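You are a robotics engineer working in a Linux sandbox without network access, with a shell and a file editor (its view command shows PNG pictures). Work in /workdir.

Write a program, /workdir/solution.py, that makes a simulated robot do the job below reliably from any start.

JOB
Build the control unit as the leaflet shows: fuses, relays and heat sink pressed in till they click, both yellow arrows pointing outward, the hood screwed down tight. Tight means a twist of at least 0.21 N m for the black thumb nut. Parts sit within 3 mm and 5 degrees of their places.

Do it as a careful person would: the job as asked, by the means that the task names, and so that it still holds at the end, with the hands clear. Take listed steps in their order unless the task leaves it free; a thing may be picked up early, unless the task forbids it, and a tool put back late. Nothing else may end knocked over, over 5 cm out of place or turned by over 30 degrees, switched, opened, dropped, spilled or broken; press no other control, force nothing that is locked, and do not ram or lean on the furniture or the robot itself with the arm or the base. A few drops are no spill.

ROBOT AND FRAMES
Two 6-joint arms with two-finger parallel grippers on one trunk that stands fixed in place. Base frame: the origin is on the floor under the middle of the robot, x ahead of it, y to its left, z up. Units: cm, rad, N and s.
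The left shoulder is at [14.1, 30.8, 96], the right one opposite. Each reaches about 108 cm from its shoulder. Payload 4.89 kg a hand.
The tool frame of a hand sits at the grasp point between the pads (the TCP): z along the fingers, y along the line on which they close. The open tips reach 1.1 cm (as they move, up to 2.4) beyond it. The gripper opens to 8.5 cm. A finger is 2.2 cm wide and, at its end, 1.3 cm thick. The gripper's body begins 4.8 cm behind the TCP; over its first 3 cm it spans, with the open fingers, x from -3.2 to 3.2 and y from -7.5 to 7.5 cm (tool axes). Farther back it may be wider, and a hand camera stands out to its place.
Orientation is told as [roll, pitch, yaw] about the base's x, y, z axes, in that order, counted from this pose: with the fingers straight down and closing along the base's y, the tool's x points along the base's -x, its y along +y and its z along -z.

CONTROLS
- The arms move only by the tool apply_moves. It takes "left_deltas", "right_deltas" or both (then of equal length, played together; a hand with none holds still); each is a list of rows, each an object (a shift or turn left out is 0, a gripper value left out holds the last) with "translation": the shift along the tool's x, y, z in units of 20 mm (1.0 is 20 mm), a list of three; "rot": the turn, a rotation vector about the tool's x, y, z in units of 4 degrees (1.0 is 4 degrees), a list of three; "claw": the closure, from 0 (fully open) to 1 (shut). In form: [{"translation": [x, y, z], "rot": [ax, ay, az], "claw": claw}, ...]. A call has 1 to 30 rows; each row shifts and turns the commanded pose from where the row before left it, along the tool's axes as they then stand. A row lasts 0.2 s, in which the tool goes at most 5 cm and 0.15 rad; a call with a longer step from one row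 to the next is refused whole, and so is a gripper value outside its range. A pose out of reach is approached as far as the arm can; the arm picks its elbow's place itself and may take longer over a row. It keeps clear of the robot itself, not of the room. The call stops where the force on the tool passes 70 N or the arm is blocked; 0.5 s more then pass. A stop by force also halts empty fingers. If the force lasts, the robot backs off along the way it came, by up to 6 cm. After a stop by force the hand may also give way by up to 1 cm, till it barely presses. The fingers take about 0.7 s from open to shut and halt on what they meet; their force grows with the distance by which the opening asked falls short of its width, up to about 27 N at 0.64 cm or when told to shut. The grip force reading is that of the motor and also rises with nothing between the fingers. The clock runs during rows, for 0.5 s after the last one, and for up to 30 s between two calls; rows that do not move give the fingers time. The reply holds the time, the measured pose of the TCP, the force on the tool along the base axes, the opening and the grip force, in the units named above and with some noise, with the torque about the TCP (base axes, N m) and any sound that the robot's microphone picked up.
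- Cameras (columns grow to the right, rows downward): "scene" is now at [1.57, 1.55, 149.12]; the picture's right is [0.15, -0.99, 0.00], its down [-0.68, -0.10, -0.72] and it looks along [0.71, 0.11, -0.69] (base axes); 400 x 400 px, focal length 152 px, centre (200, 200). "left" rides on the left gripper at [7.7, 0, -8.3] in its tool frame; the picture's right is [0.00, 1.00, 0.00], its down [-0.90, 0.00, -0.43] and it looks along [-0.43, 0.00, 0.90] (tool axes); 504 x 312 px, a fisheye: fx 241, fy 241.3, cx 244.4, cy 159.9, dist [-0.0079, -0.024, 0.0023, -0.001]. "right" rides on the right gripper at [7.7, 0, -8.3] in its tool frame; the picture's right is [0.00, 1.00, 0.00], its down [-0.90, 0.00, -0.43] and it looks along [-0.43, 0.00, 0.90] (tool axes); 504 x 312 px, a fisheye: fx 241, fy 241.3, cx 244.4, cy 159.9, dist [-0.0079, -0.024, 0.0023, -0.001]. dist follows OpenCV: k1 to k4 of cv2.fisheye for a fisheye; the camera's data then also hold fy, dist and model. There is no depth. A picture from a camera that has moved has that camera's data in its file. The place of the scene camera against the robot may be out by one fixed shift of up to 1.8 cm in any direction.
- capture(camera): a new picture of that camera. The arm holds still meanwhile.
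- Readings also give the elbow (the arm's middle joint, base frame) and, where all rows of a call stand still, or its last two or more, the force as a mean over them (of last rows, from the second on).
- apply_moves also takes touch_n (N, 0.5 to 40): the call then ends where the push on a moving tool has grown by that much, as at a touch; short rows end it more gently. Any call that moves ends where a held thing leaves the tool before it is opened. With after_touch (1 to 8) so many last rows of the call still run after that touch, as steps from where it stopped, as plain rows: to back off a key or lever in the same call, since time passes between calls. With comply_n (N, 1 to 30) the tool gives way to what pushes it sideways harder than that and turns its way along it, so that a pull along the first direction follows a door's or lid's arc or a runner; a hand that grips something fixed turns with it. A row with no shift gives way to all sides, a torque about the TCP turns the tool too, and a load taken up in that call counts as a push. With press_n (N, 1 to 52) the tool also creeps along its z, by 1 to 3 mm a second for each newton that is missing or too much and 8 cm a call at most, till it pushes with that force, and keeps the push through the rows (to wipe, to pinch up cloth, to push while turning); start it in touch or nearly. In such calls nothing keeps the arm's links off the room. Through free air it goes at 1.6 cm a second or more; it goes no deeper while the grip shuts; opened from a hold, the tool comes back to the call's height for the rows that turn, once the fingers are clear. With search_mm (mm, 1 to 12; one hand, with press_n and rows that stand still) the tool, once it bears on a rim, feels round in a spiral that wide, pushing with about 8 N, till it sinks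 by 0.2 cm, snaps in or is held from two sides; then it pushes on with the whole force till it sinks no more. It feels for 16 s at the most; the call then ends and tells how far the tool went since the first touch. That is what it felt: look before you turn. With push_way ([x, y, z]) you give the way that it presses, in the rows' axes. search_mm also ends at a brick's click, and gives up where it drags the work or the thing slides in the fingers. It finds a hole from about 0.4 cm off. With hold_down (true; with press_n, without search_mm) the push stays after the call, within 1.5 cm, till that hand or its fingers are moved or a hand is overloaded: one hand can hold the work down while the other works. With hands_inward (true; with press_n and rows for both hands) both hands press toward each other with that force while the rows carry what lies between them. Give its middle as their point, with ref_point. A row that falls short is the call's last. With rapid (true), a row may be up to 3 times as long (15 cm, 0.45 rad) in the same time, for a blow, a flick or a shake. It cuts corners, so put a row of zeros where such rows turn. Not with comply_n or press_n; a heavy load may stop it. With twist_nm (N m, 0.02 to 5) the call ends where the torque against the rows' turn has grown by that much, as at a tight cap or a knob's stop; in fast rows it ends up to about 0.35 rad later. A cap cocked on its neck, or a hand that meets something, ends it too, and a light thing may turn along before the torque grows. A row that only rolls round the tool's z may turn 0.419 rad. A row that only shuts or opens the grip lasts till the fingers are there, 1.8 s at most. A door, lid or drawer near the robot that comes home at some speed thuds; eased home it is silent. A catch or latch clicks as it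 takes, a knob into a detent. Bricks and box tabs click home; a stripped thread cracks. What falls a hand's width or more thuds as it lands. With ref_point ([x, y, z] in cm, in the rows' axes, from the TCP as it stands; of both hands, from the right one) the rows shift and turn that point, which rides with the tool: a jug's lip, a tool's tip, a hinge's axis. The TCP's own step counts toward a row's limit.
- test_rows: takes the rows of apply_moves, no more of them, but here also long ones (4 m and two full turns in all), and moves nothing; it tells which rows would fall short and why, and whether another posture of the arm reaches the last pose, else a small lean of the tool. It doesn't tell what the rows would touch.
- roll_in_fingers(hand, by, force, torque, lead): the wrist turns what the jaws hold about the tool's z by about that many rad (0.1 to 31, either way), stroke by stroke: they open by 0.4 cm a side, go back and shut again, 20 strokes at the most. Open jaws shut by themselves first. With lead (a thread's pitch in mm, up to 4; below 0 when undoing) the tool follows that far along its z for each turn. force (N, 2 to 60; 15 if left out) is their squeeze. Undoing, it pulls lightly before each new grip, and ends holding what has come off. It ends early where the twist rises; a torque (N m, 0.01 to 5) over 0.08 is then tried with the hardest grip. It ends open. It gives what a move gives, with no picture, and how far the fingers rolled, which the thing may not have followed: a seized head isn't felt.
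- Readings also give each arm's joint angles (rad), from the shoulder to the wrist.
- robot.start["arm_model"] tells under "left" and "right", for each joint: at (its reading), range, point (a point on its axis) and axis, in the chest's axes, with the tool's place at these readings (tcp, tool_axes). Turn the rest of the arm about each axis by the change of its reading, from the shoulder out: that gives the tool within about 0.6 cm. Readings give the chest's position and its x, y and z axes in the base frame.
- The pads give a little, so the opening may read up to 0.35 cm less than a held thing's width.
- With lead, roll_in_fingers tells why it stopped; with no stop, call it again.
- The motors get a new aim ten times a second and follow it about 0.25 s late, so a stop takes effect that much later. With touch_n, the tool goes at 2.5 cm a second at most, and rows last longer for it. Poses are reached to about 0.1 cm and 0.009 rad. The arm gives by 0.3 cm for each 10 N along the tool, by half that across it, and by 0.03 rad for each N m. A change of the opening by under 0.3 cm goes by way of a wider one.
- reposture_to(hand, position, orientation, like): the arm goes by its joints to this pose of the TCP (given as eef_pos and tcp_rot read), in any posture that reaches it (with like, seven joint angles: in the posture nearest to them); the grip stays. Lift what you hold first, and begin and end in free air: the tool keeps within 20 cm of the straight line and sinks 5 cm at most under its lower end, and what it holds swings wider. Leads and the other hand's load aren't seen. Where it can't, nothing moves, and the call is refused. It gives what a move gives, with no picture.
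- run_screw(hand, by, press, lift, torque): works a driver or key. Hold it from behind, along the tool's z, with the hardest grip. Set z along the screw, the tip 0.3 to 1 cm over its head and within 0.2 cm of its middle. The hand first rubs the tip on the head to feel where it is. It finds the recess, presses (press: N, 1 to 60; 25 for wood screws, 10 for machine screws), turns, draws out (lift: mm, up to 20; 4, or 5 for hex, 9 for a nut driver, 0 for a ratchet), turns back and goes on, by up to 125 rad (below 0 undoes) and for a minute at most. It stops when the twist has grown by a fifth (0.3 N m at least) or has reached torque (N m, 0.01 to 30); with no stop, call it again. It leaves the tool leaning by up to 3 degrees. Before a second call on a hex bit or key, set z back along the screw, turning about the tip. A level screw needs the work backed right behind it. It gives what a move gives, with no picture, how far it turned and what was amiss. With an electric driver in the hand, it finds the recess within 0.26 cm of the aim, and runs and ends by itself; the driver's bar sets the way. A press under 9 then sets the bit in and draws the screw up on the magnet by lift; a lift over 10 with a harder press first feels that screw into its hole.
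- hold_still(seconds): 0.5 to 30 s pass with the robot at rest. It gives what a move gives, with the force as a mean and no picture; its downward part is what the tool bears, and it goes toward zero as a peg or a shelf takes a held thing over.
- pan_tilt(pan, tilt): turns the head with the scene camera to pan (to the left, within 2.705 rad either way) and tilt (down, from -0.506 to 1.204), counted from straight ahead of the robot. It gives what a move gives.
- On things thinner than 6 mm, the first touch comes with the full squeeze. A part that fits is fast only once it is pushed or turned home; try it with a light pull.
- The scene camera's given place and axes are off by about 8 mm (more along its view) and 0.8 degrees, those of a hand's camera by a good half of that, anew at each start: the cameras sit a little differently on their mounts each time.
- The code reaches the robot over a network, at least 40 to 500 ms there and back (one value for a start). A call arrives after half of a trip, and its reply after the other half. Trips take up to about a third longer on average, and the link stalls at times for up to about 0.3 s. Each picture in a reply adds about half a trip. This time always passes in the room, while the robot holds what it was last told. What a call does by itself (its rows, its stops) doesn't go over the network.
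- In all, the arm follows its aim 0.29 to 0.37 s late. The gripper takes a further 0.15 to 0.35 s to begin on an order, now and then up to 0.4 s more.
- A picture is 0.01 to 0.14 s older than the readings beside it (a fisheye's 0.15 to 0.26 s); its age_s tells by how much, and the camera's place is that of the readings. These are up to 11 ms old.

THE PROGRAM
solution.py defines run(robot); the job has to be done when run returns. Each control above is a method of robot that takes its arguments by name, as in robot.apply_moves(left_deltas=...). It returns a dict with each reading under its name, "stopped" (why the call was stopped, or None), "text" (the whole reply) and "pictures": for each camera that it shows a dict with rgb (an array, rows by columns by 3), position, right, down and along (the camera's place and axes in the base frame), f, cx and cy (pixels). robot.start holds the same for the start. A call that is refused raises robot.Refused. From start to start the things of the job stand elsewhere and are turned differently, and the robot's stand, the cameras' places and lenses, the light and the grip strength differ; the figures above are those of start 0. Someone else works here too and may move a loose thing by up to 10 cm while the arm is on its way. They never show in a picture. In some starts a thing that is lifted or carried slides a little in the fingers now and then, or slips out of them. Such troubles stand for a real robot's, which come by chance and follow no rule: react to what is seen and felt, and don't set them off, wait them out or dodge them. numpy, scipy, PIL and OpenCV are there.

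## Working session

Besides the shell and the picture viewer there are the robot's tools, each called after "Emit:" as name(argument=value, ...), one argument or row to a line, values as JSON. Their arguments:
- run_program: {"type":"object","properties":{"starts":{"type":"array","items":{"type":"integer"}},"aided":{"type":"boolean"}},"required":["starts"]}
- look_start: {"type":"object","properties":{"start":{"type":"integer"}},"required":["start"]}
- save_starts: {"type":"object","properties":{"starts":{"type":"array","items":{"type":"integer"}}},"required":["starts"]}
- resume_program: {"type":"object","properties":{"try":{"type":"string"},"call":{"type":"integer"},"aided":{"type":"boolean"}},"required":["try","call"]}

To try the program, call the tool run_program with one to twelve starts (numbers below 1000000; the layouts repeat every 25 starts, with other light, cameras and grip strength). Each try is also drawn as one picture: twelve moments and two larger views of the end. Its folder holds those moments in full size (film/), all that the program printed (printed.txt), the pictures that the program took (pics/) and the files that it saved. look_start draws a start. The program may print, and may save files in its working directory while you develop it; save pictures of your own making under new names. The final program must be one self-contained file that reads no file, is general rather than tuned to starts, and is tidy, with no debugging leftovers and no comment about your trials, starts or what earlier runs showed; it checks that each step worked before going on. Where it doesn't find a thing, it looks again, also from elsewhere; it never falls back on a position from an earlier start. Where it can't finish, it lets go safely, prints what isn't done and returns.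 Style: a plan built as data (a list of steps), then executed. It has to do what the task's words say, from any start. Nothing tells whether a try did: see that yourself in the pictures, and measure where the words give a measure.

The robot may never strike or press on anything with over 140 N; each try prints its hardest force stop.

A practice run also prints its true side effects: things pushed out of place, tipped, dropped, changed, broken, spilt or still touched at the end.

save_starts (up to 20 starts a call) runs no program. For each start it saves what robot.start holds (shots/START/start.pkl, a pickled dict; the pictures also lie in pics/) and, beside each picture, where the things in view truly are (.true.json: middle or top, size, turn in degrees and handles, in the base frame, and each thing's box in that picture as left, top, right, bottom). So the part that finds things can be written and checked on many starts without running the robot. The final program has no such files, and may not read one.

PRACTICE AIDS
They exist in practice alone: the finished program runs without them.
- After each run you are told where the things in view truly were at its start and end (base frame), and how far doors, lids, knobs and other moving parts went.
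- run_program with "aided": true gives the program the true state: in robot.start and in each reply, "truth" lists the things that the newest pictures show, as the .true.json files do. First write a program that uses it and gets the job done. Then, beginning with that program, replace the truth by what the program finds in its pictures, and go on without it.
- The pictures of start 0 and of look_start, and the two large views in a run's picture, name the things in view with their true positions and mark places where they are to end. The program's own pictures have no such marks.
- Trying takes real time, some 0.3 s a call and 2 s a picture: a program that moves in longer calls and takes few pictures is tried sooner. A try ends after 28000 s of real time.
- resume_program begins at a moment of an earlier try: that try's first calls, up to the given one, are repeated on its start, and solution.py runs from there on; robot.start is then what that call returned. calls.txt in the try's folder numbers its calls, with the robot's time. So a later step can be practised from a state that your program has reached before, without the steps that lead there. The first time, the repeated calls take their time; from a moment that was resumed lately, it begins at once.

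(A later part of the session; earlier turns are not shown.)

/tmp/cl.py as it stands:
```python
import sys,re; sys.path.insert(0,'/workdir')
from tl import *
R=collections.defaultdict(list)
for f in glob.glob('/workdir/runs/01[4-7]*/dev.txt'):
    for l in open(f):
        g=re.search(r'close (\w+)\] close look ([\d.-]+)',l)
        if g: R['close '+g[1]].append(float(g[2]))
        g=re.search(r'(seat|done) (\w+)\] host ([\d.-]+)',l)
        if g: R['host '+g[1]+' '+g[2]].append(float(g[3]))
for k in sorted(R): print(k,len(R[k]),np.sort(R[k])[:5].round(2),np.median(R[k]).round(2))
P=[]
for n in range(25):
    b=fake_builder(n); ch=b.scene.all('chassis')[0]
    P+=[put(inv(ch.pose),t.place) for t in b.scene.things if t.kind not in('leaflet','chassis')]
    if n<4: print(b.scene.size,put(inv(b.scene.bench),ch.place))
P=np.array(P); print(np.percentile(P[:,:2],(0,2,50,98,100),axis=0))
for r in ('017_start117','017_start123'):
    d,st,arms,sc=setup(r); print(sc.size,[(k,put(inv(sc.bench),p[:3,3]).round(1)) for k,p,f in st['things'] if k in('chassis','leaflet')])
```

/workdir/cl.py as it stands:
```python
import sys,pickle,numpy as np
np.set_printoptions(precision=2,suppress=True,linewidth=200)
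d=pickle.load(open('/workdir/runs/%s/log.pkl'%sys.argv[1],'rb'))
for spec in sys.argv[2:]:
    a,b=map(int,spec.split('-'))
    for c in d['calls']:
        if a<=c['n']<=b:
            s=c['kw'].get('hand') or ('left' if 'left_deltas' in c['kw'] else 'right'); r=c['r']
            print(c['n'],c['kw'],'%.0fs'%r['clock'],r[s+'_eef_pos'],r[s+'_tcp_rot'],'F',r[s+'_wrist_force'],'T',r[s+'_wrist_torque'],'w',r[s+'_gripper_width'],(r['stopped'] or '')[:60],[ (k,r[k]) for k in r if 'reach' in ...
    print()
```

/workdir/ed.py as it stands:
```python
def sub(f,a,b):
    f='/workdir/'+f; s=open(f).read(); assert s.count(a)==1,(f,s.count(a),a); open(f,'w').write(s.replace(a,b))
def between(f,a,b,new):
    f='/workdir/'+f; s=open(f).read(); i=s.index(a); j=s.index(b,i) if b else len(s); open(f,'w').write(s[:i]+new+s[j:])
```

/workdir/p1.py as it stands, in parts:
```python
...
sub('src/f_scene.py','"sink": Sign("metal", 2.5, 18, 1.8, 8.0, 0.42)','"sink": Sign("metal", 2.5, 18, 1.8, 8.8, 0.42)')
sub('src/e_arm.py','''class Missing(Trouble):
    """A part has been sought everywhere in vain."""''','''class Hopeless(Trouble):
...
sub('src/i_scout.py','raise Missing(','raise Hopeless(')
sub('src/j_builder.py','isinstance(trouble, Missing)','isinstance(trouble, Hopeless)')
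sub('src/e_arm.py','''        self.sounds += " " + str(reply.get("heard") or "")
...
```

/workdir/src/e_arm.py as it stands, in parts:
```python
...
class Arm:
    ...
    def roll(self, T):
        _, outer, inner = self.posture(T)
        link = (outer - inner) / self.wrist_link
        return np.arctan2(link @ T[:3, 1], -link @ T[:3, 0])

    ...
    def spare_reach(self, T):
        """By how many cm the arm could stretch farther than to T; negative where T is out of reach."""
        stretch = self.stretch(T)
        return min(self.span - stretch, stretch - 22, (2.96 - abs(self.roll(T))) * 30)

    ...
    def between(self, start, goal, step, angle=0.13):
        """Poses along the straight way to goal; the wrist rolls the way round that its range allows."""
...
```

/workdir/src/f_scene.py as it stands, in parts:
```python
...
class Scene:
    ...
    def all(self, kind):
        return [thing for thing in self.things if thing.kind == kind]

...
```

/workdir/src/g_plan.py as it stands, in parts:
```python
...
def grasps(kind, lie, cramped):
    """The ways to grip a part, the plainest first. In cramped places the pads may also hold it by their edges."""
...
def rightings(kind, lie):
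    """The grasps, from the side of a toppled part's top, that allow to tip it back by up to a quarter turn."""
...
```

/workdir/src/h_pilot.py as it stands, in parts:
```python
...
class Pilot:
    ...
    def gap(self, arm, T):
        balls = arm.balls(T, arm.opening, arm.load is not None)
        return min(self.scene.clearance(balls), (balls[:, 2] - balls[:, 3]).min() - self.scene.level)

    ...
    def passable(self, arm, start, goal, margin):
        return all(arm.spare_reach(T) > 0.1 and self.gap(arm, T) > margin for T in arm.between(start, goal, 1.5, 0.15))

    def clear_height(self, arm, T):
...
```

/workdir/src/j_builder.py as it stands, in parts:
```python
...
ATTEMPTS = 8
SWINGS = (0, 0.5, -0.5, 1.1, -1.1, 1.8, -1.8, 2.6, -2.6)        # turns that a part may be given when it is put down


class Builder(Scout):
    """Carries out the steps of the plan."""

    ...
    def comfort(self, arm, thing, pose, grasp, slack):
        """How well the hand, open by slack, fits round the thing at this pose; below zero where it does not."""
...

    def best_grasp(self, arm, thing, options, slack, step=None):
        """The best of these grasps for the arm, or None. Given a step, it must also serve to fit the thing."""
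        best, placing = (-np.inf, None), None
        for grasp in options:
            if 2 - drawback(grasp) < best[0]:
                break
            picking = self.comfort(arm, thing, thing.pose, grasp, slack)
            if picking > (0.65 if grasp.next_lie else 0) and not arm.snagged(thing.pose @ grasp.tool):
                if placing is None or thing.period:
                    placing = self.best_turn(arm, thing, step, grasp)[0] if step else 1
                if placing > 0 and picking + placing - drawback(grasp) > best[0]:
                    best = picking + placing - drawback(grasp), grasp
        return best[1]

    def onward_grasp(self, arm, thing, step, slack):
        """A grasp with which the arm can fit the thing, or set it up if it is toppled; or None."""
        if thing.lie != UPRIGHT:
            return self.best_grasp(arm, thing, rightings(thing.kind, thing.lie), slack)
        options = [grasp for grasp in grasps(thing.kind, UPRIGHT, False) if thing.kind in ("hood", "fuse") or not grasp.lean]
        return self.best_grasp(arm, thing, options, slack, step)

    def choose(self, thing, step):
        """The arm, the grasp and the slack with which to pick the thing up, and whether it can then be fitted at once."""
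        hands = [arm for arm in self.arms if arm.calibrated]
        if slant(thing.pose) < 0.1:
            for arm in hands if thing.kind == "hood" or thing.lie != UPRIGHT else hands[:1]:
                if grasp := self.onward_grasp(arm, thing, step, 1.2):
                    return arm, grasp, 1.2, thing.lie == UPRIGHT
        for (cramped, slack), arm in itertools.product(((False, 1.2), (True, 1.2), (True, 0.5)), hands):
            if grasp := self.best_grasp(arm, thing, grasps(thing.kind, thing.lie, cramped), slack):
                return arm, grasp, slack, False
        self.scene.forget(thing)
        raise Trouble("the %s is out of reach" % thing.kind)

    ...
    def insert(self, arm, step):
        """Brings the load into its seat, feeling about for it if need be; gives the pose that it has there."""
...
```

```bash
cd /workdir && cat > /tmp/e3.py <<'EOF'
import sys; sys.path.insert(0,'/workdir')
from ed import *
sub('src/e_arm.py','(2.96 - abs(self.roll(T))) * 30)','(2.96 - abs(self.roll(T))) * 5)')
sub('src/h_pilot.py','''        return all(arm.spare_reach(T) > 0.1 and self.gap(arm, T) > margin for T in arm.between(start, goal, 1.5, 0.15))
''','''        spare = min(0.1, arm.spare_reach(start) - 0.1)
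        return all(arm.spare_reach(T) > spare and self.gap(arm, T) > margin for T in arm.between(start, goal, 1.5, 0.15))
''')
EOF
python /tmp/e3.py; sed -n '/step 5/,$p' runs/024_start103/dev.txt | cut -c1-240 | head -40; head -12 show.py
```

```text
======== step 5 fuse cpu 171
[408 1114s hover fuse] hover sink 0.8/0 
[408 1114s hover fuse] grasp left 1.000 0.350 1.200 -0.925
[411 1122s close fuse] close look 0.511 [-0.025  0.065  0.     0.     0.    -0.   ] truth-est [ 0.01 -0.1  -0.01] yaw -0.5 tilt 9
[414 1128s close fuse] gripped 0.980 [ 0.4 -0.3  0.9] [ 0.068 -0.112 -0.041  0.     0.002  0.003]
[416 1130s held fuse] hold 0.980 0.385 0.250 0.026 truth-est [ 0.12 -0.04  0.03] yaw 0.7 tilt 16
[420 1145s seat fuse] TROUBLE DROP fuse
[421 1147s seat fuse] slipped [75.452 26.795 81.79 ]
[426 1158s around fuse] fell {'name': 'cartridge fuse', 'centre': [77.6, 27.4, 76.6], 'size': [3.8, 1.0, 1.0], 'yaw': 135.0, 'tilt': 130, 'foot_top_z': [75.9, 77.3]} [75.452 26.795 81.79 ] [-1.35   2.938  2.546]
[430 1170s around fuse] strays ['0.34 [77.6 27.4 76.5]', '0.16 [78.1 35.8 74.6]']
[436 1217s examine fuse] identify (np.float64(0.34688640390400693), array([77.568, 27.414, 76.701]), Lie(spin=0, tip=0), np.float64(0.0061371199812985545)) TRUE [77.6, 27.4, 76.6] yaw 135.0 tilt 130
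[436 1217s examine fuse] grasp left 1.000 0.282 1.200 0.780
[439 1230s close fuse] close look 0.497 [ 0.013 -0.009 -0.    -0.     0.    -0.001] truth-est [ 0.02 -0.   -0.1 ] yaw -0.1 tilt 130
[441 1234s close fuse] TROUBLE the fingers met something above the fuse
[451 1258s around fuse] strays ['0.28 [77.6 27.4 76.5]']
[457 1305s examine fuse] identify (np.float64(0.3281593211739827), array([77.591, 27.438, 76.544]), Lie(spin=0, tip=0), np.float64(0.0)) TRUE [77.6, 27.4, 76.6] yaw 135.0 tilt 130
[457 1305s examine fuse] grasp left 1.000 0.282 1.200 -2.367
[461 1324s close fuse] close look 0.323 [-0.159  0.096  0.     0.     0.    -0.011] truth-est [ 0.17 -0.13  0.06] yaw -0.1 tilt 130
[463 1328s close fuse] TROUBLE the fingers met something above the fuse
[473 1355s around fuse] strays ['0.28 [77.6 27.4 76.5]', '0.19 [76.8 27.9 77.2]']
[479 1402s examine fuse] identify (np.float64(0.3588415290748316), array([77.588, 27.433, 76.615]), Lie(spin=0, tip=0), np.float64(0.006523404080457959)) TRUE [77.6, 27.4, 76.6] yaw 135.0 tilt 130
[479 1402s examine fuse] grasp left 1.000 0.282 1.200 0.832
[482 1415s close fuse] close look 0.445 [ 0.006 -0.053  0.    -0.     0.    -0.012] truth-est [ 0.01  0.02 -0.01] yaw 0.1 tilt 130
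"""python show.py RUN n1 n2 ... : zoomed pictures by call number"""
import sys
from dl import *
d=load(sys.argv[1]); o=dict(a.split('=') for a in sys.argv[2:] if '=' in a); ns=[int(a) for a in sys.argv[2:] if '=' not in a]
h=int(o.get('h',110)); S=int(o.get('s',480)); cy=int(o.get('cy',175)); cx=int(o.get('cx',246))
ims=[]
for n in ns:
    l=min(d['log'],key=lambda l:abs(l['n']-n)); f=S/(2*h)
    im=cv2.warpAffine(l['pic']['rgb'],np.array([[f,0,S/2-f*cx],[0,f,S/2-f*cy]]),(S,S),flags=cv2.INTER_CUBIC)
    cv2.putText(im,'%d %s'%(l['n'],l['tag']),(4,16),0,0.55,(255,0,0),2); ims.append(im)
m(ims,o.get('out','/tmp/a.png'),int(o.get('cols',4)))
```

```bash
cd /workdir && sed -n '/step 0/,/step 1/p' runs/024_start114/dev.txt | cut -c1-200 | head -32; python cl.py 024_start114 96-100 118-122; sed -n 1,94p src/b_shape.py
```

```text
======== step 0 spacer cpu 33
[54 141s hover spacer] hover inlet 0.8/-1 
[54 141s hover spacer] grasp right 1.180 0.000 1.200 1.508
[57 149s close spacer] close look 0.336 [-0.08  -0.036  0.     0.     0.     0.   ] truth-est [ 0.07  0.05 -0.14] yaw -0.0 tilt 0
[60 155s close spacer] gripped 1.180 [-0.6  0.7  0.3] [ 0.023  0.008 -0.015  0.002 -0.001  0.001]
[62 157s held spacer] hold 1.180 0.318 -0.050 0.000 truth-est [0.07 0.06 0.14] yaw -0.0 tilt 0
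[66 167s seat spacer] TROUBLE DROP spacer
[67 169s seat spacer] slipped [ 70.567 -47.83   76.993]
[72 180s around spacer] fell {'name': 'white spacer', 'centre': [67.6, -44.1, 74.6], 'size': [1.2, 1.2, 1.2], 'yaw': 66.0, 'tilt': 90, 'foot_top_z': [73.8, 75.3]} [ 70.567 -47.83   76.993] [-0.001 -8.
[76 192s around spacer] strays ['0.48 [ 67.5 -44.1  74.1]']
[82 211s examine spacer] identify (np.float64(0.4573669101433073), array([ 67.523, -44.077,  74.14 ]), Lie(spin=0, tip=1.5707963267948966), np.float64(0.0)) TRUE [67.6, -44.1, 74.6] yaw 66.0 tilt 90
[82 211s examine spacer] grasp right 1.100 0.000 1.200 -1.389
[85 221s close spacer] close look 0.455 [-0.032  0.044  0.     0.     0.     0.06 ] truth-est [ 0.11 -0.07 -0.34] yaw -0.0 tilt 90
[87 225s close spacer] TROUBLE the fingers met something above the spacer
[97 249s around spacer] strays ['0.39 [ 67.5 -44.1  74.1]']
[103 273s examine spacer] identify (np.float64(0.3950038175517193), array([ 67.534, -44.083,  74.14 ]), Lie(spin=0, tip=1.5707963267948966), np.float64(0.0)) TRUE [67.6, -44.1, 74.6] yaw 66.0 tilt 90
[103 273s examine spacer] grasp right 1.100 0.000 1.200 1.725
[106 279s close spacer] close look 0.379 [-0.033  0.053  0.     0.     0.     0.005] truth-est [ 0.1  -0.07 -0.34] yaw 0.0 tilt 90
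[108 283s close spacer] TROUBLE the fingers met something above the spacer
[118 308s around spacer] strays ['0.37 [ 67.5 -44.1  74.1]']
[124 330s examine spacer] identify (np.float64(0.35472049548637524), array([ 67.55 , -44.118,  74.14 ]), Lie(spin=0, tip=1.5707963267948966), np.float64(0.0)) TRUE [67.6, -44.1, 74.6] yaw 66.0 tilt 90
[124 330s examine spacer] grasp right 1.100 0.350 1.200 -1.232
[127 341s close spacer] close look 0.489 [-0.092  0.055  0.     0.     0.     0.013] truth-est [ 0.14 -0.04 -0.34] yaw -0.0 tilt 90
[130 347s close spacer] gripped 1.190 [-0.4 -0.6 -0.6] [ 0.001  0.037 -0.028  0.001  0.004  0.005]
[132 349s held spacer] hold 1.190 0.411 -0.100 0.000 truth-est [-0.08 -0.02  0.3 ] yaw -0.0 tilt 90
[132 349s held spacer] spot [ 65.61  -44.745  74.14 ] 0.671
[134 357s held spacer] down [ 0.036 -0.014  0.05  -0.001 -0.001 -0.004]
[143 380s around spacer] strays ['0.36 [ 65.7 -44.7  74.1]']
[149 405s examine spacer] identify (np.float64(0.41607146380899074), array([ 65.661, -44.778,  74.14 ]), Lie(spin=0, tip=1.5707963267948966), np.float64(0.0)) TRUE [65.7, -44.7, 74.6] yaw 129.0 tilt 9
[149 405s examine spacer] grasp right 1.179 0.911 1.200 1.950
[152 412s close spacer] close look 0.457 [-0.01   0.026  0.     0.     0.     0.005] truth-est [ 0.05  0.05 -0.34] yaw -0.0 tilt 90
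[155 418s close spacer] gripped 1.140 [ 0.2  1.2 -0.1] [ 0.003  0.035 -0.038  0.004  0.003  0.003]
96 {'right_deltas': 27} 249s [67.93, -42.25, 85.89] [-0.005, 0.002, -1.751] F [-0.7, -0.4, 0.2] T [-0.01, -0.01, 0.0] w 8.52  []
98 {'right_deltas': 15} 262s [67.56, -44.05, 81.95] [0.001, -0.007, -0.255] F [0.6, 0.4, 0.0] T [0.02, 0.03, -0.01] w 8.52  []
100 {'right_deltas': 15} 266s [67.6, -44.07, 81.98] [0.002, 0.004, 1.243] F [-0.2, 0.9, 0.2] T [-0.03, 0.01, -0.02] w 8.52  []

119 {'right_deltas': 15} 319s [67.61, -44.14, 81.91] [0.003, 0.003, -0.253] F [-0.4, 1.4, -0.9] T [0.01, 0.01, -0.01] w 8.5  []
121 {'right_deltas': 15} 324s [67.55, -44.11, 81.92] [0.0, -0.003, 1.246] F [0.1, 0.1, 0.6] T [0.02, 0.03, 0.02] w 8.5  []



# ---------------------------------------------------------------- shapes

class Shape:
    """The edges that a thing shows in a picture, and the convex solids that it fills."""

    FACES = 10

    def __init__(self, gap=0.15):
        self.gap = gap
        self.points, self.tangents = np.zeros((0, 3)), np.zeros((0, 3))
        self.tubes = []
        self.normals, self.offsets = np.zeros((0, self.FACES, 3)), np.zeros((0, self.FACES))
        self.balls = np.zeros((0, 4))
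        self.extent, self.bottom = np.zeros(3), 0.0

    def _edge(self, points, tangents):
        self.points = np.r_[self.points, points]
        self.tangents = np.r_[self.tangents, np.broadcast_to(tangents, points.shape)]
        return self

    def _spread(self, length):
        count = max(1, round(length / self.gap))
        trim = min(0.12, length / 4)
        return trim + (np.arange(count)[:, None] + 0.5) / count * (length - 2 * trim)

    def line(self, a, b):
        way = np.subtract(b, a, dtype=float)
        length = np.linalg.norm(way)
        return self._edge(a + self._spread(length) * way / length, way / length)

    def outline(self, *corners):
        for a, b in zip(corners, corners[1:] + corners[:1]):
            self.line(a, b)
        return self

    def rect(self, x, y, size_x, size_y, z):
        return self.outline(*[(x + i * size_x / 2, y + j * size_y / 2, z) for i, j in CORNERS])

    def circle(self, middle, radius, axis=2):
        count = max(12, round(2 * np.pi * radius / self.gap))
        cos, sin = unit(np.arange(count)[:, None] * 2 * np.pi / count)
        u, v, _ = np.roll(np.eye(3), 2 - axis, axis=0)
        return self._edge(middle + radius * (cos * u + sin * v), cos * v - sin * u)

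    def solid(self, normals, offsets):
        index = np.arange(self.FACES) % len(offsets)
        self.normals = np.r_[self.normals, [np.asarray(normals, float)[index]]]
        self.offsets = np.r_[self.offsets, [np.asarray(offsets, float)[index]]]
        return self

    def _fill(self, low, high):
        """Balls that stand for the block from low to high when it is the one that moves."""
        size = np.subtract(high, low)
        self.extent, self.bottom = np.abs([self.extent, low, high]).max(0), min(self.bottom, low[2])
        radius = np.clip(size.min() / 2, 0.3, 1.5)
        lines = [np.linspace(a + radius, b - radius, int(np.ceil((b - a) / radius / 1.2 - 0.7))) if b - a > 2.01 * radius
                 else [(a + b) / 2] for a, b in zip(low, high)]
        middles = np.stack(np.meshgrid(*lines), -1).reshape(-1, 3)
        self.balls = np.r_[self.balls, np.c_[middles, np.full(len(middles), radius)]]

    def block(self, x, y, size_x, size_y, bottom, top):
        low, high = np.array([x - size_x / 2, y - size_y / 2, bottom]), np.array([x + size_x / 2, y + size_y / 2, top])
        self._fill(low, high)
        return self.solid(np.r_[np.eye(3), -np.eye(3)], np.r_[high, -low])

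    def box(self, x, y, size_x, size_y, bottom, top):
        for i, j in CORNERS:
            self.line(*[(x + i * size_x / 2, y + j * size_y / 2, z) for z in (bottom, top)])
        return self.block(x, y, size_x, size_y, bottom, top).rect(x, y, size_x, size_y, top).rect(x, y, size_x, size_y, bottom)

    def rod(self, foot, radius, length, axis=2, rims=(0, 1)):
        foot = np.array(foot, float)
        u, v, w = np.roll(np.eye(3), 2 - axis, axis=0)
        cos, sin = unit(np.arange(8)[:, None] * np.pi / 4)
        normals = np.r_[cos * u + sin * v, [w, -w]]
        self._fill(foot - radius * (u + v), foot + radius * (u + v) + length * w)
        self.solid(normals, normals @ foot + np.r_[[0.92 * radius] * 8, length, 0])
        self.tubes.append((foot + self._spread(length) * w, w, radius))
        for rim in rims:
            self.circle(foot + rim * length * w, radius, axis)
        return self

    def moved(self, T):
        shape, R = copy.copy(self), T[:3, :3]
        shape.points, shape.tangents, shape.normals = put(T, self.points), self.tangents @ R.T, self.normals @ R.T
        shape.tubes = [(put(T, spine), R @ axis, radius) for spine, axis, radius in self.tubes]
        shape.offsets = self.offsets + shape.normals @ T[:3, 3]
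        shape.balls = np.c_[put(T, self.balls[:, :3]), self.balls[:, 3]]
        shape.extent = np.abs(shape.points).max(0)
        return shape

    def edges(self, eye):
```

```bash
cd /workdir && cat > /tmp/e4.py <<'EOF'
import sys; sys.path.insert(0,'/workdir')
from ed import *
sub('src/j_builder.py','''    def best_grasp(self, arm, thing, options, slack, step=None):
        """The best of these grasps for the arm, or None. Given a step, it must also serve to fit the thing."""
''','''    def best_grasp(self, arm, thing, options, slack, least, step=None):
        """The best of these grasps with at least this comfort, or None. Given a step, it must also serve to fit the thing."""
''')
sub('src/j_builder.py','if picking > (0.65 if grasp.next_lie else 0) and not','if picking > least and not')
sub('src/j_builder.py','rightings(thing.kind, thing.lie), slack)','rightings(thing.kind, thing.lie), slack, 0.65)')
sub('src/j_builder.py','return self.best_grasp(arm, thing, options, slack, step)','return self.best_grasp(arm, thing, options, slack, 0.45, step)')
sub('src/j_builder.py','''        for (cramped, slack), arm in itertools.product(((False, 1.2), (True, 1.2), (True, 0.5)), hands):
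            if grasp := self.best_grasp(arm, thing, grasps(thing.kind, thing.lie, cramped), slack):
''','''        for (cramped, slack, least), arm in itertools.product(MAKESHIFTS, hands):
            if grasp := self.best_grasp(arm, thing, grasps(thing.kind, thing.lie, cramped), slack, least):
''')
sub('src/j_builder.py','''when it is put down
''','''when it is put down

# Ways to get hold of a part just to move it: whether the pads' edges may serve, the fingers' slack and the least comfort.
MAKESHIFTS = ((False, 1.2, 0.45), (True, 1.2, 0.45), (True, 0.5, 0.45), (True, 0.5, 0))
''')
EOF
python /tmp/e4.py; python build.py; (timeout 500 python t7.py 0 1 2 3 4 5 6 7 8 9 10 11 12 > /tmp/t7a.txt 2>&1 & timeout 500 python t7.py 13 14 15 16 17 18 19 20 21 22 23 24 > /tmp/t7b.txt 2>&1; wait); cat /tmp/t7a.txt /tmp/t7b.txt
```

```text
2123 lines
0 left 18s sp sp sp bo fu fu si re re in down-fan fa ho0.3 nu nu
1 left 18s sp sp sp sp bo fu fu si down-rel re re in fa ho0.5 nu nu
2 right 17s sp sp sp sp bo fu fu si re in fa ho0.4 nu down-nut nu
3 left 15s sp sp bo fu fu si down-rel re re in fa ho0.4 nu nu
4 left 16s sp sp bo fu fu si re re in fa ho0.3 nu nu
5 left 25s sp sp sp sp bo fu fu si re re down-inl in fa ho0.3 nu nu
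6 left 31s sp sp bo fu fu si re re down-inl in fa ho0.5 down-nut nu nu
7 left 29s sp down-spa sp sp bo fu fu si down-rel re re in fa ho0.4 down-nut nu nu
8 left 22s sp bo fu fu si re down-rel re in fa ho0.5 nu nu
9 right 22s sp sp sp bo fu fu si re re in down-fan fa ho0.6 nu down-nut nu
10 right 18s sp sp sp bo fu fu si re re in fa ho0.4 nu
11 right 14s sp sp bo fu fu si re re in down-fan fa ho0.5 nu nu
12 left 16s sp sp sp bo fu fu si re down-rel re in down-fan fa ho0.3 nu nu
13 left 17s sp sp bo fu fu si re re in fa ho0.3 nu nu
14 right 18s sp sp sp sp bo fu fu si re re in fa ho0.4 down-nut nu down-nut nu
15 left 18s sp sp bo fu fu si re re down-inl in down-fan fa ho0.4 nu nu
16 right 14s sp sp sp bo fu fu si re re in fa ho0.4 down-nut nu
17 left 16s sp sp sp bo fu si re re in fa ho0.0 nu nu
18 right 16s sp sp sp bo fu fu si re re down-inl in down-fan fa ho0.8 nu nu
19 left 27s sp sp sp bo fu fu si down-rel re in fa ho0.5 nu down-nut nu
20 left 26s sp sp sp bo fu fu si re re down-inl in fa ho0.6 nu
21 right 25s sp sp sp sp bo fu fu si re re in fa ho0.7 down-nut nu nu
22 left 19s sp bo fu fu si re down-inl in fa ho0.5 nu down-nut nu
23 left 15s sp bo fu fu down-rel re re in fa ho0.5 nu nu
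24 left 17s bo fu fu si re in fa ho0.3 nu nu
```

```bash
cd /workdir && python build.py wall=3000 && grep -n "^WALL\|^STOP_AT\|EXPS = " solution.py
```

```text
2123 lines
1996:STOP_AT = 99
1997:WALL = 3000; T0 = _time.time(); EXPS = {}
```

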